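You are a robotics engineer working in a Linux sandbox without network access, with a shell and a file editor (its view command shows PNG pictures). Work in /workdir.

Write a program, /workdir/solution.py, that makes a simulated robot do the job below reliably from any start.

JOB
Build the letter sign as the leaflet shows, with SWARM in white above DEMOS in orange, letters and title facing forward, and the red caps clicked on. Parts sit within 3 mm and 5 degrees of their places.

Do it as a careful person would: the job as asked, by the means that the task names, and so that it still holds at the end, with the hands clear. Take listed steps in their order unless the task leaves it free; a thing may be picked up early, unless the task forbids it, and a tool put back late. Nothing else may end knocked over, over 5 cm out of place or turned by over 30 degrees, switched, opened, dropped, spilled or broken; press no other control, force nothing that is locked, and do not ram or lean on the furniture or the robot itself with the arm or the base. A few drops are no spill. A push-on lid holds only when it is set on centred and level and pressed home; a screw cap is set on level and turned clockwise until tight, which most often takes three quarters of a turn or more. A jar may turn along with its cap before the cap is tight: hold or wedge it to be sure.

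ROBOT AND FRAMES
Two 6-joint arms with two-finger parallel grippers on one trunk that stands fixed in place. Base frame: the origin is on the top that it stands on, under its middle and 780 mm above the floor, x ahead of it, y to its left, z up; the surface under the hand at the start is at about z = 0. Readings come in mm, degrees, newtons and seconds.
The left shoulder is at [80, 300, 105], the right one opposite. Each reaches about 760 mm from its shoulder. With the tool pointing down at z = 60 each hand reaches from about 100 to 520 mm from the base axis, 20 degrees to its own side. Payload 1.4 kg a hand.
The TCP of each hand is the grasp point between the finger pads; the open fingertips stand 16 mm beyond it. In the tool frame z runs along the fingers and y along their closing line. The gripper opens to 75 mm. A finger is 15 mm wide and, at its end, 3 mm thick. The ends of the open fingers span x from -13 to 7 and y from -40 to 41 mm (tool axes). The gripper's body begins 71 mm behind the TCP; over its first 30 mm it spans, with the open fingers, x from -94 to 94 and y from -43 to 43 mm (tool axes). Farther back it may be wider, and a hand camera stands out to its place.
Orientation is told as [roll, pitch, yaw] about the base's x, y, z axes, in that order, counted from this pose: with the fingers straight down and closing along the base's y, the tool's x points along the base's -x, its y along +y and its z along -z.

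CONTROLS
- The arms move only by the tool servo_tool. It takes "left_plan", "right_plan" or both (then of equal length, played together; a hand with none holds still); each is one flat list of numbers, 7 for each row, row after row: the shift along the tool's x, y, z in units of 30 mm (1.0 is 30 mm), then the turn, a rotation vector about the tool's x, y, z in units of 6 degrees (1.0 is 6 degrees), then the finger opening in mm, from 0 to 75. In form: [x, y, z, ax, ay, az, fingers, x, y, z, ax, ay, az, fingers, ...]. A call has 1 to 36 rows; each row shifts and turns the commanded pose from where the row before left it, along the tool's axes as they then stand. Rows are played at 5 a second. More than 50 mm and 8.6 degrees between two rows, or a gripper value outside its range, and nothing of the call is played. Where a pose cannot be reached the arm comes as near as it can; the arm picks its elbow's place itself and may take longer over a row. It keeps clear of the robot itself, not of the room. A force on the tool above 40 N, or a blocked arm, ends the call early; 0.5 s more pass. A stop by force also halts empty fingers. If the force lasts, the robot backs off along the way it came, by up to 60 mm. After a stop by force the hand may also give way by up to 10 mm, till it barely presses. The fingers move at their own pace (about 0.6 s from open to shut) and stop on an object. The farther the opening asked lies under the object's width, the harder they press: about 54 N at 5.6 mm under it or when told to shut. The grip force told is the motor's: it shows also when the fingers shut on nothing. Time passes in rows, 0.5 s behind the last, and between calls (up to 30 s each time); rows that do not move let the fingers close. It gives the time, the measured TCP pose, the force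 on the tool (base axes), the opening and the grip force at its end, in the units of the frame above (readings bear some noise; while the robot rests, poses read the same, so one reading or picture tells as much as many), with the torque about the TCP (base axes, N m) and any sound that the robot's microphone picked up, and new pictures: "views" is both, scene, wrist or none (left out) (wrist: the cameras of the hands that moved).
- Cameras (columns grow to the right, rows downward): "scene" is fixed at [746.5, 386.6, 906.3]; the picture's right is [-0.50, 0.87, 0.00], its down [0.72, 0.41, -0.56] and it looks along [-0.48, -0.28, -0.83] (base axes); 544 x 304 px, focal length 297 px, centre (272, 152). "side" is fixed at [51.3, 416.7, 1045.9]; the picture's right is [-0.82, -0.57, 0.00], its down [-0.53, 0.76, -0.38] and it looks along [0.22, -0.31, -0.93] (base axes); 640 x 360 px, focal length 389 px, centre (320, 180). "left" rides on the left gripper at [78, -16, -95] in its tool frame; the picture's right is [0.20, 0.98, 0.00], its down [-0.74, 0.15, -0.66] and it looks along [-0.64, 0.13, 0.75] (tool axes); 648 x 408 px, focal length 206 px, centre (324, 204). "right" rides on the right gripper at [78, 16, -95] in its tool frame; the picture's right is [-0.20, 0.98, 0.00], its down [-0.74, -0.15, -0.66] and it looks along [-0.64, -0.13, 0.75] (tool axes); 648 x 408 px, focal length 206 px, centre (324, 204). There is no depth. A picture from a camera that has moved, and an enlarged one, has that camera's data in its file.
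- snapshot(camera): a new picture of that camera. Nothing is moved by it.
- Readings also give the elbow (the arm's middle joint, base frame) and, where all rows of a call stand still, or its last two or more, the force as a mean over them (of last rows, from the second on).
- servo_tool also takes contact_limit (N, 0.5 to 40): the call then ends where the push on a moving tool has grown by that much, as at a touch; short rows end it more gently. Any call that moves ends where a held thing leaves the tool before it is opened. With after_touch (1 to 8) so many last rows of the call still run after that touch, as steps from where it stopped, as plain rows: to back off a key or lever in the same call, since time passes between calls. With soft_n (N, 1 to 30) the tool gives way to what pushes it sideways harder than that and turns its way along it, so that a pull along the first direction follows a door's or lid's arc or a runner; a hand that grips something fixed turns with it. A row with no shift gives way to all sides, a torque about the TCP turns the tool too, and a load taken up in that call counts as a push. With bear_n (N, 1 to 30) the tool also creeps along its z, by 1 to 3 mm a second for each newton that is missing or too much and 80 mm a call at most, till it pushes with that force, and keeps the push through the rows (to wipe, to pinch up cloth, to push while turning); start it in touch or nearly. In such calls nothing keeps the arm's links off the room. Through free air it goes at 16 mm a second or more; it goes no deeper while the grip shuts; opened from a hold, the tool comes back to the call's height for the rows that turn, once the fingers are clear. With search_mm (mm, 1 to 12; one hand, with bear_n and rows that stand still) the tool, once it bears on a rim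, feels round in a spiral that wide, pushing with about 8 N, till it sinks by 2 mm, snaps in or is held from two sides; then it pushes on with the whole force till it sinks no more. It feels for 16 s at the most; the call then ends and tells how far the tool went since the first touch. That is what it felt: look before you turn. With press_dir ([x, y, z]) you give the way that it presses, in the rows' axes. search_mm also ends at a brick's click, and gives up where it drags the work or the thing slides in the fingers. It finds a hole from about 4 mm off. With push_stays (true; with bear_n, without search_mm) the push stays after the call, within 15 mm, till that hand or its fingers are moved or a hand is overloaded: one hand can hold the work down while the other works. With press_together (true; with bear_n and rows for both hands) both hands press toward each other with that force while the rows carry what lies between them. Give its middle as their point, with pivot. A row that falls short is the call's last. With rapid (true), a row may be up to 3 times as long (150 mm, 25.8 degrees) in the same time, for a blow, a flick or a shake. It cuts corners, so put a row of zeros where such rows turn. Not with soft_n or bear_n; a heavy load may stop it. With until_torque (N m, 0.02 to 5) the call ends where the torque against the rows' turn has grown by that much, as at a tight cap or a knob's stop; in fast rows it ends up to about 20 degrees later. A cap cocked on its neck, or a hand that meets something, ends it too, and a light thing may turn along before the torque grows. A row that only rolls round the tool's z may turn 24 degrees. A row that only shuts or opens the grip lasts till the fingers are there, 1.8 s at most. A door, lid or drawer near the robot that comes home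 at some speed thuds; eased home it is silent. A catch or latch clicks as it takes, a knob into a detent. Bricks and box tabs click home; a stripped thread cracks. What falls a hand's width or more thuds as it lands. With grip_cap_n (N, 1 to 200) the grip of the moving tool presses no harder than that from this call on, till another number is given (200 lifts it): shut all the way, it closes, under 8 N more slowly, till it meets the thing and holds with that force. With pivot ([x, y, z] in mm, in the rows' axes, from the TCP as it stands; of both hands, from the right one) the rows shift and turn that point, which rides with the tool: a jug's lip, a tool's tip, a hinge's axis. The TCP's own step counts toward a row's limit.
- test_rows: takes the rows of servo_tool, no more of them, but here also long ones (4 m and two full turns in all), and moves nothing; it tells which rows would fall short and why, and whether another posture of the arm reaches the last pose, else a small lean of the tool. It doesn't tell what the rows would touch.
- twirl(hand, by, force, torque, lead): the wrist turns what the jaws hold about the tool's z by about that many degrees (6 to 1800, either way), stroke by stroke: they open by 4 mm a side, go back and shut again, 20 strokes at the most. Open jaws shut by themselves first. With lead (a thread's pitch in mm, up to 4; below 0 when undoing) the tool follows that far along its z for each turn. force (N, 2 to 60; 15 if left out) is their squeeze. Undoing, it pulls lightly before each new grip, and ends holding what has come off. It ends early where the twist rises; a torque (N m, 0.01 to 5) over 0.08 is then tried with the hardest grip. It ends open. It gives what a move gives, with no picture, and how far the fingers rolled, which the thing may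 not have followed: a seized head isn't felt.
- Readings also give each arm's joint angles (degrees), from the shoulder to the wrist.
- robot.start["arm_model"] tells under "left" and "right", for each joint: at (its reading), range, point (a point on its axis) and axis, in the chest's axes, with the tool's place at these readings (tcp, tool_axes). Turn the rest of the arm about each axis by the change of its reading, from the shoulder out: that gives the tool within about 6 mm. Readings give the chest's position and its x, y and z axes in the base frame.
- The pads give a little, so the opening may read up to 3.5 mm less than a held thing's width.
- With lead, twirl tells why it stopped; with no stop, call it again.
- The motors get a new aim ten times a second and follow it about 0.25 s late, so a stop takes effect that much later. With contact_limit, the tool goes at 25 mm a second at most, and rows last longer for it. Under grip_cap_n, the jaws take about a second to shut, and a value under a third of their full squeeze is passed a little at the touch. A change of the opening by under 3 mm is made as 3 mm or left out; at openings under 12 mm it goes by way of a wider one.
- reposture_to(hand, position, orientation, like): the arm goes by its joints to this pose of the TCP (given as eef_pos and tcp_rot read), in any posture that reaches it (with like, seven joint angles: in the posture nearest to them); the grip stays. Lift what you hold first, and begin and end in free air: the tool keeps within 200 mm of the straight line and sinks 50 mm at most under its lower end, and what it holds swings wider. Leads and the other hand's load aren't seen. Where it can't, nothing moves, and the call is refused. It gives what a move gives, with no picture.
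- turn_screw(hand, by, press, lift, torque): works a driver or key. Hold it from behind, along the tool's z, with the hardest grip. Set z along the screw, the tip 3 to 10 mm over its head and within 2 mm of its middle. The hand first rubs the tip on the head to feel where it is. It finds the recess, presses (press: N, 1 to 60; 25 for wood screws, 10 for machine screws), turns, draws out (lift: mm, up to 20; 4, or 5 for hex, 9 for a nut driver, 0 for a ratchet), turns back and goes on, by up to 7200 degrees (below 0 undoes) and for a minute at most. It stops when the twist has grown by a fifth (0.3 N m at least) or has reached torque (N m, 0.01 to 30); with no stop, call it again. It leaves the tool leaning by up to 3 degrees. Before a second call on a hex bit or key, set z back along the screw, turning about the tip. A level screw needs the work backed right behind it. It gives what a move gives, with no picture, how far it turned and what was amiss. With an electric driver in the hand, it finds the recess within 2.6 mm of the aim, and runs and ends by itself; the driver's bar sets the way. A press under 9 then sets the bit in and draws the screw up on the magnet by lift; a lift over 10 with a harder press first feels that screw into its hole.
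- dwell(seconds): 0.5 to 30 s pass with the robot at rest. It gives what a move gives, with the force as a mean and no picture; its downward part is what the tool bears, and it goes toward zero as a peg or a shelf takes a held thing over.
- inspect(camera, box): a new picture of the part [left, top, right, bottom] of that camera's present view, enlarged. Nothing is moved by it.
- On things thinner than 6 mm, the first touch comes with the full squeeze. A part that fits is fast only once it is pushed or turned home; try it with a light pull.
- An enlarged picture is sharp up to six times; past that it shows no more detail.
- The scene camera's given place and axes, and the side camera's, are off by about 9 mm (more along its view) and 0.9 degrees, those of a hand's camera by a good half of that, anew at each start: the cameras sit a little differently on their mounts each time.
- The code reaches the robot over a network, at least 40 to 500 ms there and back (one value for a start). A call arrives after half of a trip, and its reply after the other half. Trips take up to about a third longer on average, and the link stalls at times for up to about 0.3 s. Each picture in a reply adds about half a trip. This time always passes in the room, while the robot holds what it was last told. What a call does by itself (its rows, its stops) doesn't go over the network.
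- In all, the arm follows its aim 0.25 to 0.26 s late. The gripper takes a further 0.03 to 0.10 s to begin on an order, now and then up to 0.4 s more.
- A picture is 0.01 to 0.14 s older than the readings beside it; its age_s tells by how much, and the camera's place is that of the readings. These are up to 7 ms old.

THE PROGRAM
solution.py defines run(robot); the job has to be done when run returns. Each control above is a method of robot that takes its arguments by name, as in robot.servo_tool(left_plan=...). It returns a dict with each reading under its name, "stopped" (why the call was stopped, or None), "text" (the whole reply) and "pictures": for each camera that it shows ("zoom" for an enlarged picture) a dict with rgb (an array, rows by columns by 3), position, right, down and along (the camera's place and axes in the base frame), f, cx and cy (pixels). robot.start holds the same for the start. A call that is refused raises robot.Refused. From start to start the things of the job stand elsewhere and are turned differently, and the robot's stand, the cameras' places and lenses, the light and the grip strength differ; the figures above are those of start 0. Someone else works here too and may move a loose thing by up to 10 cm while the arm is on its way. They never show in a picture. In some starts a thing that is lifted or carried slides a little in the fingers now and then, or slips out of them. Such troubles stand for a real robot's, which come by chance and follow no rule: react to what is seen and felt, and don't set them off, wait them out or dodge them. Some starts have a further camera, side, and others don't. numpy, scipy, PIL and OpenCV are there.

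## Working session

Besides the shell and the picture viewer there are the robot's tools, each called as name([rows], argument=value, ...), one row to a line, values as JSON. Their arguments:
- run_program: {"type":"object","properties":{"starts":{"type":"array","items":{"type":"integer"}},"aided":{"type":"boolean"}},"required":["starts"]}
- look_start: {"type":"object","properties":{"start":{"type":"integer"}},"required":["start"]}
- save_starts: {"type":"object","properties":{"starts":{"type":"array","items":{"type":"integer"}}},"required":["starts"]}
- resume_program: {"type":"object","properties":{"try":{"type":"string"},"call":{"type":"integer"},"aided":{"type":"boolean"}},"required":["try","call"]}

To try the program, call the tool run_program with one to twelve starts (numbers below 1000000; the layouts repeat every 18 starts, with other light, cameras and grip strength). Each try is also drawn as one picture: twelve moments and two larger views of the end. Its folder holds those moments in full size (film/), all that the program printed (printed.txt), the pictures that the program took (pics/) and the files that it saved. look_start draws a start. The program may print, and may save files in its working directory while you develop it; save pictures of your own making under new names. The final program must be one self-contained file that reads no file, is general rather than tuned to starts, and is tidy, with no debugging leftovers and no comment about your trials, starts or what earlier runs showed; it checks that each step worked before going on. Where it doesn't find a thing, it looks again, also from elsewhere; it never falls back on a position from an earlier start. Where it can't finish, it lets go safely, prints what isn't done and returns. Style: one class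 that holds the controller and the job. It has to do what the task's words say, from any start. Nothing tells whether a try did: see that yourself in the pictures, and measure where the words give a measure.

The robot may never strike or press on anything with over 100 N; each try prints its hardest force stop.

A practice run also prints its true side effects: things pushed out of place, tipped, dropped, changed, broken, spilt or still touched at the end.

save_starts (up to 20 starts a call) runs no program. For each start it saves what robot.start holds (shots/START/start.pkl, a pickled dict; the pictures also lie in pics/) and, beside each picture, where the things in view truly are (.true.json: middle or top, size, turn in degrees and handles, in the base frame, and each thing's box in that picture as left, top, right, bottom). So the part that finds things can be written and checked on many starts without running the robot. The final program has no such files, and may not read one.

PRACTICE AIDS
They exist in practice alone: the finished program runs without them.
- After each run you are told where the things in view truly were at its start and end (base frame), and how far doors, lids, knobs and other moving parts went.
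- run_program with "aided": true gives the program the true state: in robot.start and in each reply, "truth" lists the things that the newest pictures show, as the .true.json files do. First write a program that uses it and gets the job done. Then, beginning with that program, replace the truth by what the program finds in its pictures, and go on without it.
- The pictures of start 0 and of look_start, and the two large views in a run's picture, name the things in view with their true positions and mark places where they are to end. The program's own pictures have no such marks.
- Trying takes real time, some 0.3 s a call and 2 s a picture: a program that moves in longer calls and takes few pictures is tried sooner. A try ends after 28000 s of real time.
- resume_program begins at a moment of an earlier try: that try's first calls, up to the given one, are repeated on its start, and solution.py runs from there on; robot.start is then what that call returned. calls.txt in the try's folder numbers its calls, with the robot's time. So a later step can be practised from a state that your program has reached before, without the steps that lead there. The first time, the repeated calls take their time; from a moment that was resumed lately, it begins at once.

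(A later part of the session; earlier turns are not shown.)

```bash
cd /workdir; cat src/p9_job.py
```

```text
    # ------------------------------------------------------------ the job

    def watch(self, arm, points, restless, wide=False):
        """Looks at these points, and tells how well each part in view is borne out. wide: look all round first."""
        supports = self.study(self.look(arm), [part for part in self.parts if part is not arm.holds], restless) if wide else {}
        for part, support in self.study(self.look(arm, points), self.parts, restless).items():
            supports[part] = max(support, supports.get(part, 0))
        return supports

    def miss(self, arm, tool, away, points):
        """How far these points of the tool lie beside their line to the given pose."""
        errors = carry(self.pose(arm.tool), points) - carry(tool, points)
        return np.linalg.norm(errors - np.outer(errors @ away, away), axis=1).max()

    def grip_doubt(self, part, mm, degrees):
        """The doubt about a held part that may have moved by this much along the pads."""
        onto = adjoint(inverse(part.step @ part.error))
        return onto @ doubts([mm, 0.3, mm], [0.6, degrees, 0.4]) @ onto.T

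    def pick(self, grasp):
        arm, part = grasp.arm, grasp.part
        arm.opening = min(grasp.width + 2 * FINGER_GAP, WIDE_OPEN)
        tool = self.pose(part) @ grasp.pose
        self.mishaps.append((arm, tool))
        hover = self.way_out(arm, tool, -tool[:3, 2], 12)
        self.travel(arm, self.joints_for(arm, tool @ shift(z=-hover)))
        self.doubt[part.slot, part.slot] += self.sliding_doubt(part, 0.7)
        for i, back in enumerate((hover - 5, hover - 8, hover - 9, 0)):
            pose = self.pose(part)
            points = carry(pose, part.kind.shape.corners.clip(-40, 100) if part.kind is not RAIL else RAIL.shape.corners)
            if self.watch(arm, points, [(part, np.eye(4), self.sliding_doubt(part, 4))], i == 0).get(part, 0) < 0.35:
                self.mishaps.pop()
                self.mistrust(part)
                raise RuntimeError(f"the {part.kind.name} is not where it was")
            tool = self.pose(part) @ grasp.pose
            if back == 0 or self.miss(arm, tool, tool[:3, 2], [[0, 0, 16]]) < 1.8:
                break
            self.glide(arm, tool @ shift(z=-back))
        for near in (2.2, 2.2, 4):
            self.glide(arm, tool)
            if np.linalg.norm((self.pose(arm.tool) - tool)[:3, 3]) < near:
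                break
        else:
            self.mistrust(part)
            raise RuntimeError(f"the fingers met something beside the {part.kind.name}")
        if not -4.5 < self.set_fingers(arm, 0) - grasp.width < 3:
            self.set_fingers(arm, grasp.width + 2 * FINGER_GAP)
            self.mistrust(part)
            raise RuntimeError(f"the {part.kind.name} was not gripped")
        self.mishaps.pop()
        offset = to_twist(inverse(self.pose(arm.tool)) @ tool) * [1, 0, 1, 0, 1, 0]
        pose = self.pose(arm.tool) @ from_twist(offset) @ inverse(grasp.pose) @ grasp.alike
        self.settle(part, arm.tool, pose, 0)
        self.doubt[part.slot, part.slot] = self.grip_doubt(part, 0.8, 1.2)
        arm.holds, arm.width, part.strikes = part, grasp.width, 0
        self.withdraw(arm, 8)

    def watch_load(self, arm, points, others=(), wide=False):
        """Like watch; the held part may have slid down between the fingers, or been pushed round in them."""
        part = arm.holds
        down = -self.pose(part)[2, :3]
        for slides, mm, degrees in (((3, 6.5, 10, 14), 1.2, 2.5), ((0, 10), 5, 12)):
            slack = self.grip_doubt(part, mm, degrees)
            supports = self.watch(arm, points, [(part, shift(*down * slide), slack) for slide in slides] + list(others), wide)
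            if supports.get(part, 0) > (0.5 if part.kind.colour == "red" else 0.38):
                break
        return supports

    def tool_for(self, arm, place):
        pose = self.goal(place.seat) @ place.local if place.seat else place.pose
        return pose @ inverse(arm.holds.step @ arm.holds.error)

    def let_go(self, arm, parent, pose, doubt, gap):
        part = arm.holds
        self.relax(arm)
        arm.holds = None
        self.settle(part, parent, pose, doubt)
        self.set_fingers(arm, arm.width + 2 * gap)
        self.withdraw(arm, 15)

    def put_down(self, arm, place):
        """Puts the held part down on the way to its seat."""
        part, tool = arm.holds, self.tool_for(arm, place)
        self.mishaps.append((arm, tool))
        self.travel(arm, self.joints_for(arm, shift(z=self.way_out(arm, tool, UP, 12)) @ tool))
        self.watch_load(arm, carry(self.pose(part), part.kind.shape.corners), wide=True)
        for height in (4, -2, -6, -10):
            self.glide(arm, shift(z=height) @ self.tool_for(arm, place))
            error = (self.pose(part) - place.pose)[:3, 3]
            if error[2] > height + 7 or (height < 0 and error[2] < 3 and not self.has_slid(part)):
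                break
        if error[2] > 8 and len(self.mishaps) < 4:
            raise RuntimeError(f"something is under the {part.kind.name}")
        self.mishaps.pop()
        pose, part.sure = shift(*error[:2]) @ place.rest, abs(error[2]) < 4 and place.cost < 200 and not self.has_slid(part)
        self.let_go(arm, None, pose, self.resting_doubt(part.kind, pose, 2), FINGER_GAP)

    def line_up(self, arm, place):
        """Brings the held part over its seat, just above the rim."""
        part, seat, base = arm.holds, place.seat, self.seats[0].part
        rim = seat.depth - place.local[2, 3]
        self.doubt[base.slot, base.slot] += doubts([0.6, 0.6, 0.3], [0.1, 0.1, 0.15])
        for i, gap in enumerate((8, 4.5, 3, 5, 3, None)):
            corners = part.kind.shape.corners
            points = np.vstack([carry(self.pose(part), corners), carry(self.goal(seat) @ shift(z=seat.depth), corners[::2] * 1.3)])
            supports = self.watch_load(arm, points, [(base, np.eye(4), doubts([3, 3, 1], [0.5, 0.3, 1]))] * (i == 0), i == 0)
            if supports.get(part, 0) < 0.33:
                raise RuntimeError(f"the {part.kind.name} is not seen well in the hand")
            if self.has_slid(part):
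                raise RuntimeError(f"the {part.kind.name} has slid in the fingers")
            if i == 0 and max(supports.get(other.part, 0) for other in self.seats) < 0.35:
                base.sure = False
                raise RuntimeError("the sign is not where it was")
            tool, up = self.tool_for(arm, place), self.goal(seat)[:3, 2]
            feet = carry(part.step @ part.error, corners[::2])
            if gap is None or (i > 1 and self.miss(arm, tool, up, feet) < 0.9):
                return tool, up, rim
            self.glide(arm, shift(*up * (rim + gap)) @ tool)

    def height_over(self, arm, tool, up):
        """How far the held part's highest corner is above where it would be with the tool at this pose."""
        feet = carry(arm.holds.step @ arm.holds.error, arm.holds.kind.shape.corners[::2])
        return ((carry(self.pose(arm.tool), feet) - carry(tool, feet)) @ up).max()

    def feel_in(self, arm, tool, up):
        """Bears on the seat's rim and feels round till the held part sinks in. Gives the tool's pose over the place found."""
        self.relax(arm)
        self.servo(arm, [0] * 6 + [arm.opening], bear_n=10, search_mm=4, press_dir=(-up @ tool[:3, :3]).tolist())
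        aside = (self.pose(arm.tool) - tool)[:3, 3]
        return shift(*aside - up * (aside @ up)) @ tool

    def press_home(self, arm, tool, up):
        """Presses a cap on, harder each time, till it snaps. The command allows for how the joints give way."""
        joints = self.joints_for(arm, tool)
        for newtons in (7, 16, 24, 31, 38):
            if self.snapped or abs(self.height_over(arm, tool, up)) > 4.5 or self.force(arm) > 30:
                break
            self.play(arm, np.linspace(arm.command, joints + self.yielding(arm, -newtons), 5)[1:])
        self.play(arm, np.linspace(arm.command, joints, 5)[1:])
        if self.snapped or abs(self.height_over(arm, tool, up)) > 4.5:
            return self.snapped
        self.glide(arm, shift(*up * 7) @ self.pose(arm.tool))
        return self.height_over(arm, tool, up) < 2

    def enter(self, arm, tool, up, rim, feel):
        """Lowers the held part into its seat, and tells whether it went home. feel: feel for the seat if it sticks."""
        self.snapped = False
        for height in ([rim - 9] if rim > 14 else []) + [-1.5]:
            limit = max(height, 0) + min(3.5, rim / 2)
            self.glide(arm, shift(*up * height) @ tool, 4)
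            if self.height_over(arm, tool, up) > limit and self.force(arm) < 5:
                self.glide(arm, shift(*up * (height - 3.5)) @ tool, 4)
            if self.height_over(arm, tool, up) > limit and feel and arm.holds.kind is not RAIL:
                tool = self.feel_in(arm, tool, up)
            if self.height_over(arm, tool, up) > limit and not self.snapped:
                return False
        return arm.holds.kind is not CAP or self.press_home(arm, tool, up)

    def insert(self, arm, place):
        """Puts the held part into its seat, lets go and checks it."""
        part, seat, tool = arm.holds, place.seat, self.tool_for(arm, place)
        self.mishaps.append((arm, tool))
        up = self.goal(seat)[:3, 2]
        self.travel(arm, self.joints_for(arm, shift(*up * self.way_out(arm, tool, up, seat.depth - place.local[2, 3] + 12)) @ tool))
        for feel in (False, part.kind is CAP, True):
            tool, up, rim = self.line_up(arm, place)
            if self.enter(arm, tool, up, rim, feel):
                break
            self.glide(arm, shift(*up * (rim + 14)) @ tool)
            self.doubt[part.slot, part.slot] += self.grip_doubt(part, 1, 1.5)
        else:
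            raise RuntimeError(f"the {seat.name} does not go in")
        self.mishaps.pop()
        self.let_go(arm, seat.on.part, self.goal(seat), doubts([0.5, 0.5, 0.2], [0.3, 15 / part.kind.shape.radius, 30 / part.kind.shape.radius]), RELEASE_GAP)
        seat.part = part
        self.verify(seat, arm)

    def verify(self, seat, arm):
        """Looks at a part in its seat, if need be from other sides too."""
        points, views = carry(self.pose(seat.part), seat.kind.shape.corners), []
        others = self.tour(self.arms, points.mean(0)[None], None, 3, 0.3)
        for arm in itertools.chain([arm], (view.arm for view in others)):
            self.study(self.look(arm), self.parts)
            views.append(self.look(arm, points))
            if self.study(views[-1], self.parts).get(seat.part, 0) > 0.48:
                return
        if not self.sits_right(seat, views):
            raise RuntimeError(f"the {seat.name} does not sit right")

    def sits_right(self, seat, views, twins=()):
        """Whether these views show a part in its seat, rather than beside it, on its rim or as one of these twins.
        If they don't, the part counts as loose again."""
        part, kind, pose = seat.part, seat.kind, self.pose(seat.part)
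        guesses = [(pose, 0.5)] + [(pose @ twin, 0.5) for twin in twins] + [(shift(z=seat.depth * i / 2) @ pose, 3) for i in range(3)]
        finds = [judge(views, kind, guess, doubts(mm, mm * 100 / kind.shape.radius), self.bodies([part, self.board]))
                 for guess, mm in guesses]
        found = max(finds, key=lambda find: find.merit + (find is finds[0]) * (8 + abs(find.merit) / 4))
        seen = found.score > 0.33 or found.merit > 0
        if seen and np.linalg.norm(carry(found.pose, kind.shape.corners) - carry(pose, kind.shape.corners), axis=1).max() < 3:
            return True
        seat.part = None
        self.settle(part, None, found.pose, doubts(1, 100 / kind.shape.radius))
        if not seen:
            self.lose(part)
        return False

    def fell_in(self, seat):
        """Whether a part that was lost over its seat lies in it or on it. A cap there is still loose."""
        part, lost = self.add_part(seat.kind, self.goal(seat), fresh=False), list(self.lost)
        self.settle(part, seat.on.part, self.goal(seat), doubts(0.5, 30 / seat.kind.shape.radius))
        seat.part = part
        if self.sits_right(seat, self.close_ups([part])[0], seat.kind.twins[1:2]) and seat.kind is CAP:
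            seat.part = None
            self.settle(part, None, self.pose(part), doubts(1, 3))
        self.lost = lost
        return part in self.parts

    def review(self):
        """Checks that the letters and the title of the finished sign are still in their seats, facing forward."""
        seats = [seat for seat in self.seats if seat.part and seat.kind.face == 1]
        for seat, album in zip(seats, self.close_ups([seat.part for seat in seats])):
            if album and not self.sits_right(seat, album, seat.kind.twins[1:3 - len(seat.kind.alike)]):
                print(f"The {seat.name} has to be put in again.")

    def loaded(self):
        return next((arm for arm in self.arms if arm.holds), None)

    def advance(self):
        """Takes the next step toward filling the present seat."""
        self.note(self.reply)
        unsure, loaded = [part for part in self.loose() if not part.sure], self.loaded()
        if not self.seats[0].part.sure:
            self.find_sign()
        elif loaded:
            place = self.choose_place(loaded)
            (self.insert if place.seat else self.put_down)(loaded, place)
        elif unsure:
            self.confirm(unsure)
        elif self.lost:
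            kind, near = self.lost.pop()
            over_seat = kind is self.seat.kind and near is not None and np.hypot(*(near - self.goal(self.seat)[:3, 3])[:2]) < 25
            if kind in self.missing(kind.colour) and not (over_seat and self.fell_in(self.seat)):
                self.search(kind, near)
        elif not self.loose(self.seat.kind):
            self.search(self.seat.kind)
        else:
            self.pick(self.next_grasp())

    def attempt(self, step):
        """Takes a step, and tells whether it worked. After one that did not, the hand first draws back."""
        try:
            if self.troubled:
                self.troubled, self.floor = False, 0
                self.withdraw(self.busy)
            step()
        except Exception as error:
            print(f"Trying again: {error}")
            self.troubled = True
        return not self.troubled

    def fill(self, seat):
        """Works at a seat till it is filled. With each trouble, the hand may come a little closer to things."""
        self.seat, self.mishaps, troubles = seat, [], 0
        for _ in range(50):
            self.leeway = min(troubles * 0.7, 3)
            troubles += not self.attempt(self.advance)
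            if seat.part or troubles > 12:
                break
        return bool(seat.part)

    def rest(self):
        """Puts down what the hand still holds, and parks the arm."""
        self.seat = None
        if loaded := self.loaded():
            self.put_down(loaded, self.choose_place(loaded))
        self.travel(self.busy, parked(self.busy.side))

    def build(self):
        surveyed = any(self.attempt(self.survey) for _ in range(3))
        for _ in range(3 * surveyed):
            if not all(self.fill(seat) for seat in self.seats if not seat.part):
                break
            if self.attempt(self.review) and all(seat.part for seat in self.seats):
                break
        any(self.attempt(self.rest) for _ in range(4))
        undone = [seat.name for seat in self.seats if not seat.part]
        print("Not done: " + ", ".join(undone) if undone else "The sign is built.")


def run(robot):
    SignBuilder(robot).build()
```

```bash
cd /workdir; cat src/p7_motion.py; sed -n 330,420p runs/027_start23/log.txt | grep -v "see#" | cut -c1-200 | head -5; grep -n "PLACE\|PRINT\|GRASP\|VERIFY\|SEAT" runs/027_start23/log.txt | cut -c1-160 | head -70
```

```text
    # ------------------------------------------------------------ room to move in

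    def tools_at(self, arm, joints):
        """Where the tool truly is at these readings."""
        pose = self.pose(arm.links[0].parent)
        for i, (link, before, axis) in enumerate(zip(arm.links, (np.eye(4), *LINKS), JOINT_AXES)):
            pose = pose @ before @ turn(axis, joints[..., i]) @ link.error
        return pose @ (arm.flange.step @ arm.flange.error @ arm.tool.error)

    def joints_for(self, arm, tools, rounds=4):
        """The readings at which the tool truly has these poses; NaN where they are out of reach."""
        joints = backward(arm.side, tools)
        for _ in range(rounds):
            joints = backward(arm.side, forward(arm.side, joints) @ inverse(self.tools_at(arm, joints)) @ tools)
        return joints

    def part_boxes(self, without=()):
        return [(pose @ place, half) for shape, pose in self.bodies([self.board, *without]) for place, half in shape.boxes]

    def obstacles(self, arm, without=(), ground=True):
        """The boxes that a hand keeps clear of. The other arm counts as parked."""
        behind = self.site @ shift(0, BOARD.shape.size[1] / 2 + 10) @ turn(0, 60)
        boxes = [(behind @ shift(0, 250, -100), (900, 250, 100)), (shift(0, 0, 500), (68, 48, 500))]
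        for sign, each in zip((1, -1), self.arms):
            foot = shift(*self.pose(each.links[0].parent)[:2, 3])
            boxes += [(self.site @ shift(sign * (self.half_width + 100)), (100, 900, 900)), (foot, (40, 105, 4)), (foot, (44, 44, 140))]
        other = self.arms[arm is self.arms[0]]
        frames = joint_frames(other.side, parked(other.side))
        boxes += [(frames[-1] @ shift(0, 0, -110), (95, 62, 127)), (frames[2] @ shift(122, 0, 30), (160, 45, 65))]
        if ground:
            boxes += [(shift(z=-100), (2000, 2000, 100)), (self.site @ shift(z=3), BOARD.shape.size / 2)]
        return boxes + self.part_boxes([arm.holds, *without, *self.ignored])

    def cloud(self, arm):
        """Points on a hand and on what it holds, in the tool's frame."""
        if not arm.holds:
            return skin_at(arm.opening)
        points = arm.holds.kind.shape.points
        return np.vstack([skin_at(arm.width), carry(arm.holds.step @ arm.holds.error, points[::len(points) // 160 + 1])])

    def way_out(self, arm, tool, away, least=0):
        """How far the hand has to go from this pose, in this direction, to be in the clear."""
        distances = np.arange(least, least + 100, 4.0)
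        tools = np.array([shift(*away * distance) @ tool for distance in distances])
        room = clearances(carry(tools, self.cloud(arm)), self.obstacles(arm)).min(1).clip(None, 13)
        joints = self.joints_for(arm, tools)
        guard = body_gap(joints)
        reached = np.logical_and.accumulate((joint_room(joints) > 1.5) & (guard >= min(guard[0], 3)))
        return distances[np.argmax(np.where(reached, room, -np.inf))]

    # ------------------------------------------------------------ moving

    def servo(self, arm, rows, **options):
        self.note(self.robot.servo_tool(**{arm.side + "_plan": np.ravel(rows).tolist()}, **options))
        self.snapped |= any(sound in str(self.reply.get("heard")) for sound in ("snap", "click"))
        stopped = self.reply["stopped"]
        if stopped or options:
            self.rejoin(arm, arm.joints)
        if arm.holds and self.reply[arm.side + "_opening"] < arm.width - 6:
            part, arm.holds = arm.holds, None
            self.lose(part)
            raise RuntimeError(f"the {part.kind.name} slipped out of the fingers")
        if stopped and not options:
            raise RuntimeError(stopped)

    def play(self, arm, way):
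        """Commands these postures, one a row."""
        rows, way = [], np.clip(way, LOWEST + 0.3, HIGHEST - 0.3)
        for pose in shift(*arm.lead) @ forward(arm.side, way):
            for step in between(arm.aim, pose, int(row_share(arm.aim, pose, 48, 8.3)) + 1):
                twist, arm.aim = to_twist(inverse(arm.aim) @ step), step
                rows.append([*twist[:3] / 30, *twist[3:] / DEGREE / 6, arm.opening])
        arm.command = way[-1]
        for first in range(0, len(rows), 36):
            self.servo(arm, rows[first:first + 36])

    def rejoin(self, arm, joints):
        """Goes to a posture by its absolute pose, after which the command is known exactly."""
        tool = forward(arm.side, joints)
        self.note(self.robot.reposture_to(
            hand=arm.side, position=tool[:3, 3].tolist(), like=list(self.reply[arm.side + "_joint angles"]),
            orientation=Rotation.from_matrix((tool @ DOWN)[:3, :3]).as_euler("xyz", degrees=True).tolist()))
        arm.command, arm.aim, arm.lead = joints, tool, np.zeros(3)

    def force(self, arm):
        return np.linalg.norm(self.reply[arm.side + "_force"])

    def yielding(self, arm, newtons, point=(0, 0, 0)):
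        """How far the joints give way to an upward force at a point of the tool."""
        force = self.pose(arm.tool)[2, :3] * newtons
        return tool_jacobian(arm.side, arm.joints).T @ np.r_[force, np.cross(point, force)] / STIFFNESS

    def sag(self, arm):
        """How much the command has to be ahead for the weight of a held part."""
        if not arm.holds:
            return np.zeros(6)
        return self.yielding(arm, arm.holds.kind.weight, carry(arm.holds.step @ arm.holds.error, arm.holds.kind.shape.middle))

    def follow(self, arm, way, directions):
        """Goes along these postures, with each joint's command ahead by its dead band.
        What the arm still lacks at the end, in free air, goes into the next commands."""
        self.play(arm, way + self.sag(arm) + arm.bias + directions * dead_band(way[-1]))
        surplus = (way[-1] - arm.joints) * (abs(np.atleast_2d(directions)[-1]) > 0.9)
        lack = (forward(arm.side, way[-1]) - forward(arm.side, arm.joints))[:3, 3]
        if self.force(arm) < 4.5 and abs(surplus).max() < 2.5:
            arm.bias = (arm.bias + 0.07 * surplus.clip(-0.6, 0.6)).clip(-0.4, 0.4)
            arm.lead = (arm.lead + 0.15 * lack + 0.4 * (lack - lack.clip(-1.8, 1.8)) * [1, 1, lack[2] > 0]).clip(-10, 10)

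    def glide(self, arm, tool, step=7):
        """Goes straight to a pose."""
        start = self.pose(arm.tool)
        way = self.joints_for(arm, between(start, tool, int(row_share(start, tool, step, step / 4)) + 1))
        if not joint_room(way).min() > 0:
            raise RuntimeError("the pose is out of reach")
        move = way[-1] - arm.joints
        self.follow(arm, way[[*range(len(way)), -1]], np.sign(move) * ramp(abs(move), 0.02, 0.12))

    def arch(self, arm, goal):
        """A way to a posture that keeps clear of everything, and high where it can."""
        ends, cloud, boxes = np.array([arm.joints, goal]), self.cloud(arm), self.obstacles(arm)
        share = np.linspace(0, 1, 50)[:, None]
        blend = np.hstack([(1 - share) ** 3, 3 * share * (1 - share) ** 2, 3 * share ** 2 * (1 - share), share ** 3])
        lifts = sorted(itertools.product((0, 10, 22, 40), repeat=2), key=sum)
        best = Record(lack=np.inf)
        for i in range(300):
            if i < len(lifts):
                bends = ends - np.outer(lifts[i], [0, 1, 0, 0, 0, 0])
            else:
                bends = best.bends + CHANCE.normal(size=(2, 6)) * CHANCE.choice([0, 0, 0.4, 1.5], (2, 6)) * [10, 8, 12, 12, 10, 40]
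            bends = bends.clip(LOWEST + 2, HIGHEST - 2)
            way = blend @ np.array([ends[0], *bends, ends[1]])
            clouds = carry(self.tools_at(arm, way), cloud)
            gone = np.r_[0, np.cumsum(np.linalg.norm(np.diff(clouds, axis=0), axis=2).max(1))]
            gaps, height, lack = clearances(clouds, boxes).min(1), clouds[..., 2].min(1), 0
            for room, wanted, weight in ((gaps, 24, 1), (body_gap(way), 12, 1), (height, 70, 0.1), (height - self.floor, 24, 0.5)):
                asked = np.minimum(room[0] + 0.2 * gone, room[-1] + 0.2 * (gone[-1] - gone)).clip(None, wanted + 2) - 2
                lack += weight * np.linalg.norm((asked - room).clip(0), 6)
            if lack < best.lack:
                best = Record(lack=lack, bends=bends, way=way, clear=gaps.min() > min(gaps[0], gaps[-1], 10) - 3 - self.leeway)
            if best.clear and best.lack <= i / 12:
                break
        if not best.clear:
            raise RuntimeError("no clear way was found")
        return best.way

    def travel(self, arm, goal):
        """Goes to a posture through free air. The other arm is parked first."""
        self.note(self.reply)
        if arm is not self.busy:
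            self.travel(self.busy, parked(self.busy.side))
        if arm is not self.busy or np.linalg.norm(arm.lead) > 3:
            self.busy = arm
            self.rejoin(arm, arm.joints + self.sag(arm))
        way = self.arch(arm, goal)
        tools = forward(arm.side, way)
        speed = (30, 7) if arm.holds else (42, 7.8)
        rows = np.r_[0, np.cumsum([row_share(*pair, *speed) + 1e-6 for pair in zip(tools, tools[1:])])]
        steps = np.cumsum([0.3, 0.7, *[1] * max(0, int(rows[-1]) - 1), 0.7, 0.3, 0])
        way = np.array([np.interp(steps / steps[-1] * rows[-1], rows, angles) for angles in way.T]).T
        directions = np.tanh(np.diff(way[:-1], axis=0, prepend=[arm.joints]) / 0.05)
        self.follow(arm, way, directions[[*range(len(directions)), -1]])
        arm.links_at = read_joints(self.reply, arm.side) - PLAY * directions[-1]
        self.note(self.reply)
        shortfall = row_share(forward(arm.side, arm.joints), tools[-1], 8, 2.5)
        if shortfall > 1:
            self.rejoin(arm, arm.joints)
        if shortfall > 2:
            raise RuntimeError("the arm fell short of its goal")

    def relax(self, arm):
        """Commands the posture that the arm has, so that it presses on nothing."""
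        self.play(arm, [arm.joints + self.sag(arm) + arm.bias])

    def set_fingers(self, arm, opening):
        """Opens or shuts the fingers with the arm slack, and tells their opening."""
        self.relax(arm)
        arm.opening = min(opening, WIDE_OPEN)
        self.play(arm, [arm.command] * 2)
        return self.reply[arm.side + "_opening"]

    def withdraw(self, arm, least=0):
        """Lifts what the hand holds, or draws the empty fingers back."""
        tool = self.pose(arm.tool)
        away = UP if arm.holds else -tool[:3, 2]
        distance = self.way_out(arm, tool, away, least)
        if distance:
            self.glide(arm, shift(*away * distance) @ tool, 10)
[337 435s]  miss 2.85
[338 437s]  glide [ 1.3 -1.8  2.7] err [-1.1  1.5 -1.8] [ 0.3  0.4 -0.2] q [-0.   0.1  0.5 -0.   0.1  0.2] F [0.9, 0.1, -1.5] lead [0.6 0.2 0.7]
[339 437s]  miss 2.55
[340 438s]  glide [ 1.1 -1.5 -0.4] err [-0.2  0.4 -0.1] [ 0.   0.2 -0.2] q [-0.   0.1  0.   0.1  0.2  0.2] F [0.7, 0.9, -1.2] lead [0.6 0.1 0.7]
[342 440s]  glide [ -0.5   0.1 -12. ] err [-0.4  2.2  1. ] [ 0.1  0.7 -0.2] q [-0.   0.  -0.   0.5  0.5  0.2] F [-0.2, -1.1, -0.6] lead [ 0.6 -0.3  0.5]
60:[113 167s] SEAT 1 title cpu 41
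80:[146 222s] GRASP title title@[ 190 -125   21] yaw-27 tilt0 left cost 2.4 w14.0 lean 6 at [-1.  0. 30.]
95:[158 238s] PLACE title [172. 166.  12.] tilt 0 lean 6
112:[172 252s] VERIFY title [ 0.2  0.4  0.  -0.2  0.2  0.3] ok
113:[172 252s] SEAT 2 left riser cpu 45
114:[172 252s] GRASP left riser riser@[ 400 -187   55] yaw-0 tilt0 right cost 5.5 w24 lean 0 at [ 0.  0. 64.]
124:[181 269s] PLACE stage [ 215. -130.    6.] tilt 0 lean 0
132:[190 280s] GRASP left riser riser@[ 214 -131   55] yaw-45 tilt0 left cost 0.5 w24 lean 12 at [ 0.  2. 64.]
145:[201 296s] PLACE left riser [279. 315.  12.] tilt 0 lean 12
188:[233 325s] VERIFY left riser [-0.1 -0.1 -0.   0.1  0.1  0. ] ok
189:[233 325s] SEAT 3 right riser cpu 49
190:[233 325s] GRASP right riser riser@[ 401 -112   55] yaw-0 tilt0 right cost 0.0 w24 lean 0 at [ 0.  0. 64.]
201:[243 342s] PLACE right riser [239.  -4.  11.] tilt 0 lean 0
221:[259 357s] VERIFY right riser [-0.3  0.1  0.  -0.   0.2 -0.2] ok
222:[259 357s] SEAT 4 upper rail cpu 51
223:[259 357s] GRASP upper rail rail@[340 139  14] yaw89 tilt0 left cost 1.8 w38.0 lean 6 at [-1.  0. 23.]
234:[269 373s] PLACE upper rail [260. 156.  82.] tilt 0 lean 6
296:[312 412s] PRINT Trying again: the upper rail does not go in
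298:[313 413s] PLACE upper rail [259. 154.  79.] tilt 3 lean 8
365:[358 455s] PRINT Trying again: the upper rail does not go in
366:[358 455s] PLACE upper rail [261. 153.  79.] tilt 3 lean 9
433:[403 497s] PRINT Trying again: the upper rail does not go in
435:[404 498s] PLACE upper rail [262. 154.  81.] tilt 4 lean 10
495:[446 531s] PRINT Trying again: the upper rail does not go in
496:[446 531s] PLACE upper rail [263. 153.  80.] tilt 4 lean 16
553:[481 564s] PRINT Trying again: the upper rail does not go in
554:[481 564s] PLACE upper rail [263. 153.  81.] tilt 4 lean 22
614:[518 598s] PRINT Trying again: the upper rail does not go in
615:[518 598s] PLACE stage [335. 177. 110.] tilt 35 lean 0
662:[601 737s] PRINT Trying again: no rail is in sight
663:[601 737s] GRASP upper rail rail@[409 138  14] yaw90 tilt0 left cost 5.4 w38.0 lean 12 at [ 3. -0. 23.]
672:[609 754s] PLACE upper rail [260. 155.  82.] tilt 2 lean 12
701:[630 774s] VERIFY upper rail [ 0.4 -0.5  0.1  0.2 -0.   0. ] ok
702:[630 774s] SEAT 5 lower rail cpu 84
728:[678 864s] PRINT Trying again: no rail is in sight
754:[726 958s] PRINT Trying again: no rail is in sight
780:[774 1044s] PRINT Trying again: no rail is in sight
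806:[822 1133s] PRINT Trying again: no rail is in sight
833:[871 1223s] PRINT Trying again: no rail is in sight
859:[919 1316s] PRINT Trying again: no rail is in sight
863:[923 1328s] PRINT Trying again: the arm fell short of its goal
889:[971 1420s] PRINT Trying again: no rail is in sight
915:[1019 1508s] PRINT Trying again: no rail is in sight
942:[1068 1604s] PRINT Trying again: no rail is in sight
968:[1116 1696s] PRINT Trying again: no rail is in sight
994:[1164 1785s] PRINT Trying again: no rail is in sight
1020:[1212 1880s] PRINT Trying again: no rail is in sight
1022:[1213 1888s] PRINT Not done: lower rail, lower left cap, upper left cap, lower right cap, upper right cap, white S, white W, white A, white R, white M, ora
```

```bash
cd /workdir; cat dev/hooks.py; cat dev/rep.py; ls runs/027_start23/*.pkl; head -3 runs/027_start23/views.txt | cut -c1-400; ls runs/027_start23/pics | sed -n 1,6p
```

```text
# ======================= development hooks
import sys, pickle, time, traceback, os
cv2.setNumThreads(1)
np.set_printoptions(precision=2,suppress=True,linewidth=200)
KINDS={k.name:k for k in KIT+[BOARD]}
class _P(pickle.Pickler):
    def persistent_id(self,o):
        if o is Record: return 'Record'
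        if isinstance(o,Record) and hasattr(o,'twins'): return o.name
class _U(pickle.Unpickler):
    def persistent_load(self,k): return Record if k=='Record' else KINDS[k]
def dump_state(B,path,extra=None):
    d={k:v for k,v in vars(B).items() if k not in('robot','reply','survey')}
    _P(open(path,'wb')).dump((d,{k:v for k,v in B.reply.items() if k!='pictures'},extra))
def load_state(path,robot=None):
    d,reply,extra=_U(open(path,'rb')).load();B=SignBuilder.__new__(SignBuilder);vars(B).update(d);B.robot=robot;B.reply=reply;B.snapped=False
    for k,v in dict(phantoms=[],leeway=0).items(): vars(B).setdefault(k,v)
    for p in B.parts: vars(p).setdefault('fresh',False);vars(p).setdefault('strikes',0)
    for a in B.arms:
        if not hasattr(a,'aim'): a.aim=forward(a.side,a.command);a.lead=np.zeros(3)
    return B,extra
def overlay(B,view,parts=None):
    im=(255*(view.image.clip(0,255)/255.)**.7).astype('u1')
    for part in parts or B.parts:
        s=sight(view,part.kind.shape,B.pose(part),B.bodies([part,B.board]),500)
        if s:
            for p in pixels(view,carry(inverse(view.pose)@B.pose(part),s[1])): cv2.circle(im,(int(p[0]*8),int(p[1]*8)),7,(0,255,0),-1,cv2.LINE_AA,3)
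    return im
class Spy:
    def __init__(s,r): s.r=r;s.n=0;s.pics=0;s.start=r.start;s.Refused=r.Refused
    def __getattr__(s,k):
        f=getattr(s.r,k)
        def g(**a):
            s.n+=1;r=f(**a);s.pics+=len(r.get('pictures') or {})
            if k=='inspect': G.cam=camera_pose(r['pictures']['zoom']);return r
            if a.get('search_mm'): LOG('  SEARCHED',r[[k for k in a if k.endswith('_plan')][0][:-5]+'_force'],[l[:260] for l in r['text'].split('\n') if not l.startswith(('right_','chest','left_','truth','time'))])
            if r.get('heard'): LOG('  HEARD',r['heard'])
            if r.get('stopped'): LOG('  STOPPED',r['stopped'][:200])
            if r['time']>globals().get('MAXTIME',2400): raise KeyboardInterrupt
            if globals().get('VERBOSE'): LOG('  RAW',[l for l in r['text'].split('\n') if not l.startswith(('right_','chest','left_joint','left_elbow','truth'))])
            if r.get('truth'): TRUTH.update({(t['name'],):t for t in r['truth'] if isinstance(t,dict)})
            return r
        return g
TRUTH={};G=Record(watch=None,B=None,f=None,k=0)
def LOG(*a):
    if G.f: print(f"[{G.B.robot.n} {G.B.reply.get('time',0):.0f}s]",*a,file=G.f,flush=True)
def short(k): return k.name.replace('white ','w').replace('orange ','o')
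def where(B,p):
    T=B.pose(p);return f'{short(p.kind)}@{carry(T,p.kind.shape.middle).round().astype(int)} yaw{yaw_of(T):.0f} tilt{tilt_of(T):.0f}'
def hook(name):
    def deco(h):
        f=getattr(SignBuilder,name);setattr(SignBuilder,name,lambda B,*a,**k:h(B,lambda:f(B,*a,**k),*a,**k))
    return deco
@hook('look')
def _(B,f,arm,points=None):
    v=f();v.no=B.robot.pics;print(v.no,arm.side,v.opening,*arm.joints,file=open('views.txt','a'));m=G.cam[:3,3]-carry(read_tool(B.reply,arm.side),[77.85,16.15 if arm.side=='right' else -16.15,-94.9]);d=np.linalg.norm(m-vars(G).setdefault(arm.side,m))
    return v
@hook('study')
def _(B,f,view,parts,restless=()):
    if not restless and not G.watch: return f()
    p=G.watch or restless[0][0];before=inverse(B.pose(view.arm.tool))@B.pose(p);t0=B.pose(view.arm.tool);r=f();after=inverse(B.pose(view.arm.tool))@B.pose(p)
    tw=to_twist(inverse(before)@after);tw[3:]/=DEGREE;tt=to_twist(inverse(t0)@B.pose(view.arm.tool));tt[3:]/=DEGREE
    LOG(f' see#{view.no} f{view.focus:.0f}',short(p.kind),f'{r.get(p,-1):.2f} d',tw.round(1),'tool',tt.round(1),' '.join(f'{short(q.kind)}{100*s:.0f}' for q,s in r.items() if q is not p))
    if SAVE: cv2.imwrite(f'o{view.no:03d}.jpg',overlay(B,view,list(r) or [p])[...,::-1],[1,85])
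    return r
@hook('glide')
def _(B,f,arm,tool,step=7):
    a=B.pose(arm.tool);f();b=B.pose(arm.tool);e=to_twist(inverse(tool)@b)
    LOG(' glide',(tool-a)[:3,3].round(1),'err',(b-tool)[:3,3].round(1),(e[3:]/DEGREE).round(1),'q',(arm.joints-B.joints_for(arm,tool)).round(1),'F',B.reply[arm.side+'_force'],'lead',arm.lead.round(1))
@hook('travel')
def _(B,f,arm,goal):
    f();LOG(' travel',arm.side,np.round(goal).astype(int),B.pose(arm.tool)[:3,3].round().astype(int),'err',(arm.joints-goal).round(1))
@hook('rejoin')
def _(B,f,arm,j): LOG(' REJOIN',(arm.command-arm.joints).round(1) if arm.command is not None else '');f()
@hook('set_fingers')
def _(B,f,arm,o):
    r=f();LOG(' fingers',o,'->',r,B.reply[arm.side+'_finger_force']);return r
@hook('next_grasp')
def _(B,f):
    g=f();T=B.pose(g.part)@g.pose;LOG('GRASP',B.seat.name,where(B,g.part),g.arm.side,f'cost {g.cost:.1f} w{g.width} lean {180-tilt_of(T):.0f} at',g.pose[:3,3].round());return g
@hook('choose_place')
def _(B,f,arm):
    p=f();LOG('PLACE',p.seat.name if p.seat else 'stage',p.pose[:3,3].round(),f'tilt {tilt_of(p.pose):.0f} lean {180-tilt_of(B.tool_for(arm,p)):.0f}');return p
@hook('search')
def _(B,f,kind,near=None): LOG('SEARCH',kind.name,near);f()
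@hook('miss')
def _(B,f,*a):
    r=f();LOG(f' miss {r:.2f}');return r
@hook('height_over')
def _(B,f,*a):
    r=f();LOG(f' height {r:.2f}');return r
@hook('feel_in')
def _(B,f,arm,tool,up):
    r=f();LOG(' FELT aside',(r-tool)[:3,3].round(1),'z',round((B.pose(arm.tool)-tool)[2,3],1),'F',B.reply[arm.side+'_force']);return r
@hook('press_home')
def _(B,f,arm,tool,up):
    r=f();LOG(' pressed',r,(B.pose(arm.tool)-tool)[:3,3].round(1));return r
@hook('verify')
def _(B,f,seat,arm):
    p=G.watch=seat.part
    try: f()
    finally:
        G.watch=None;tw=to_twist(inverse(B.goal(seat))@B.pose(p));tw[3:]/=DEGREE;LOG('VERIFY',seat.name,tw.round(1),'ok' if seat.part else 'BAD')
@hook('sits_right')
def _(B,f,seat,views,twins=()):
    J=[];global judge;j=judge
    def judge(*x):
        J.append(j(*x));return J[-1]
    try: r=f()
    finally: judge=j
    LOG('SITS',seat.name,r,[v.no for v in views],' '.join(f'{x.merit:.0f}/{x.score:.2f}' for x in J));return r
@hook('identify')
def _(B,f,part,views,least):
    a=where(B,part);J=[];global judge;j=judge
    def judge(*x):
        J.append(j(*x));return J[-1]
    try: f()
    finally: judge=j
    J.sort(key=lambda x:-x.merit)
    LOG('IDENT',a,'->',where(B,part) if part in B.parts else 'DROPPED',[v.no for v in views][:3],' '.join(f'{short(x.kind)} {x.merit:.0f}/{x.score:.2f}' for x in J[:3]))
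    if SAVE and len(views)<4 and part in B.parts:
        for v in views: cv2.imwrite(f'o{v.no:03d}.jpg',overlay(B,v,[part])[...,::-1],[1,85])
@hook('find_small_parts')
def _(B,f,views):
    f();LOG('FOUND',len(B.parts),'missing',[k.name for c in COLOURS for k in B.missing(c)],f'cpu {time.process_time():.0f}')
@hook('fill')
def _(B,f,seat):
    i=B.seats.index(seat)
    dump_state(B,f'state{i}.pkl');LOG('SEAT',i,seat.name,f'cpu {time.process_time():.0f}')
    if i>LAST: return False
    return f()
def run(robot):
    spy=Spy(robot);G.f=open('log.txt','w');global print;pr=print
    def print(*a,**k):
        if 'file' in k: return pr(*a,**k)
        if sys.exc_info()[0] not in(None,RuntimeError): LOG(traceback.format_exc())
        LOG('PRINT',*a);G.k+=1
        if G.k<=6 or a[0].__class__ is str and a[0].startswith(('Not','The')): pr(*[str(x).replace('Trying again: ','')[:70] for x in a])
        if G.k==int(globals().get('MAXFAIL',22)) or os.path.exists('/workdir/dev/STOP'): raise KeyboardInterrupt
    if RESUME:
        B,_=load_state(RESUME,spy);B.survey=lambda:None;G.B=B;B.note(robot.start)
    else: G.B=B=SignBuilder(spy)
    try: B.build()
    except KeyboardInterrupt: LOG('ABORT')
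    except Exception: LOG(traceback.format_exc());print(traceback.format_exc()[-100:])
    LOG('END',f'cpu {time.process_time():.0f}')
from dbg import *
import dbg,json,glob
class Fake:
    Refused=KeyError
    def __init__(s,start): s.start=start
def load_views(B,run,nos):
    d=f'/workdir/runs/{run}/';fs=sorted(glob.glob(d+'pics/*zoom*.png'));L={int(l.split()[0]):l.split() for l in open(d+'views.txt')};views=[]
    for n in nos:
        j=json.load(open(fs[n-1][:-4]+'.json'));j['rgb']=cv2.imread(fs[n-1])[...,::-1];l=L[n];arm=B.arms[l[1]=='right']
        v=open_view(j,arm=arm,joints=np.array(l[3:],float),mount=arm.lens.mount,opening=float(l[2]));v.image*=arm.gains;mask_hand(v);B.revisit(v);v.no=n;views.append(v)
    return views
def surveyed(run):
    s=int(run.split('start')[1]);import os
    B=SignBuilder(Fake(pickle.load(open(f'/workdir/shots/{s%18}/start.pkl','rb'))))
    n=sum(1 for l in open(f'/workdir/runs/{run}/log.txt').read().split('IDENT')[0].split('\n') if 'travel' in l and '-22   5 -22   0   0' not in l)
    views=load_views(B,run,range(1,n+1))
    for arm in B.arms:
        own=[v for v in views if v.arm is arm];arm.lens.mount,arm.gains=find_mount(own),white_balance(own)
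        for v in own: v.mount,v.image=arm.lens.mount,v.image*arm.gains;mask_hand(v)
    B.half_width=590;B.find_large_parts(views);return B,views
def spy_judge():
    J=[];j0=dbg.judge
    def jj(*a):
        J.append(j0(*a));return J[-1]
    dbg.judge=jj;return J
def show(J,n=6):
    print(' ',[f"{short(x.kind)} {x.score:.2f}/{x.merit:.0f}@{carry(x.pose,x.kind.shape.middle).round().astype(int)}t{tilt_of(x.pose):.0f}" for x in sorted(J,key=lambda x:-x.score)[:n]]);J.clear()
runs/027_start23/state1.pkl
runs/027_start23/state2.pkl
runs/027_start23/state3.pkl
runs/027_start23/state4.pkl
runs/027_start23/state5.pkl
1 left 75.1 -12.027850263784691 -7.877970499119743 -0.2564842310062824 -13.79919000921953 -14.594727863292857 -0.17678560507658075
2 left 75.1 -34.9898764301839 -0.46528869694243336 -6.883724036445896 -12.719555445412453 -0.2722666080473017 39.69564360931606
3 right 75.1 12.070341905280175 -8.053128675335282 -0.16824041981229299 -13.54641711619776 14.840971912215078 0.04275618026672554
000_left.json
000_left.png
000_right.json
000_right.png
000_scene.json
000_scene.png
```

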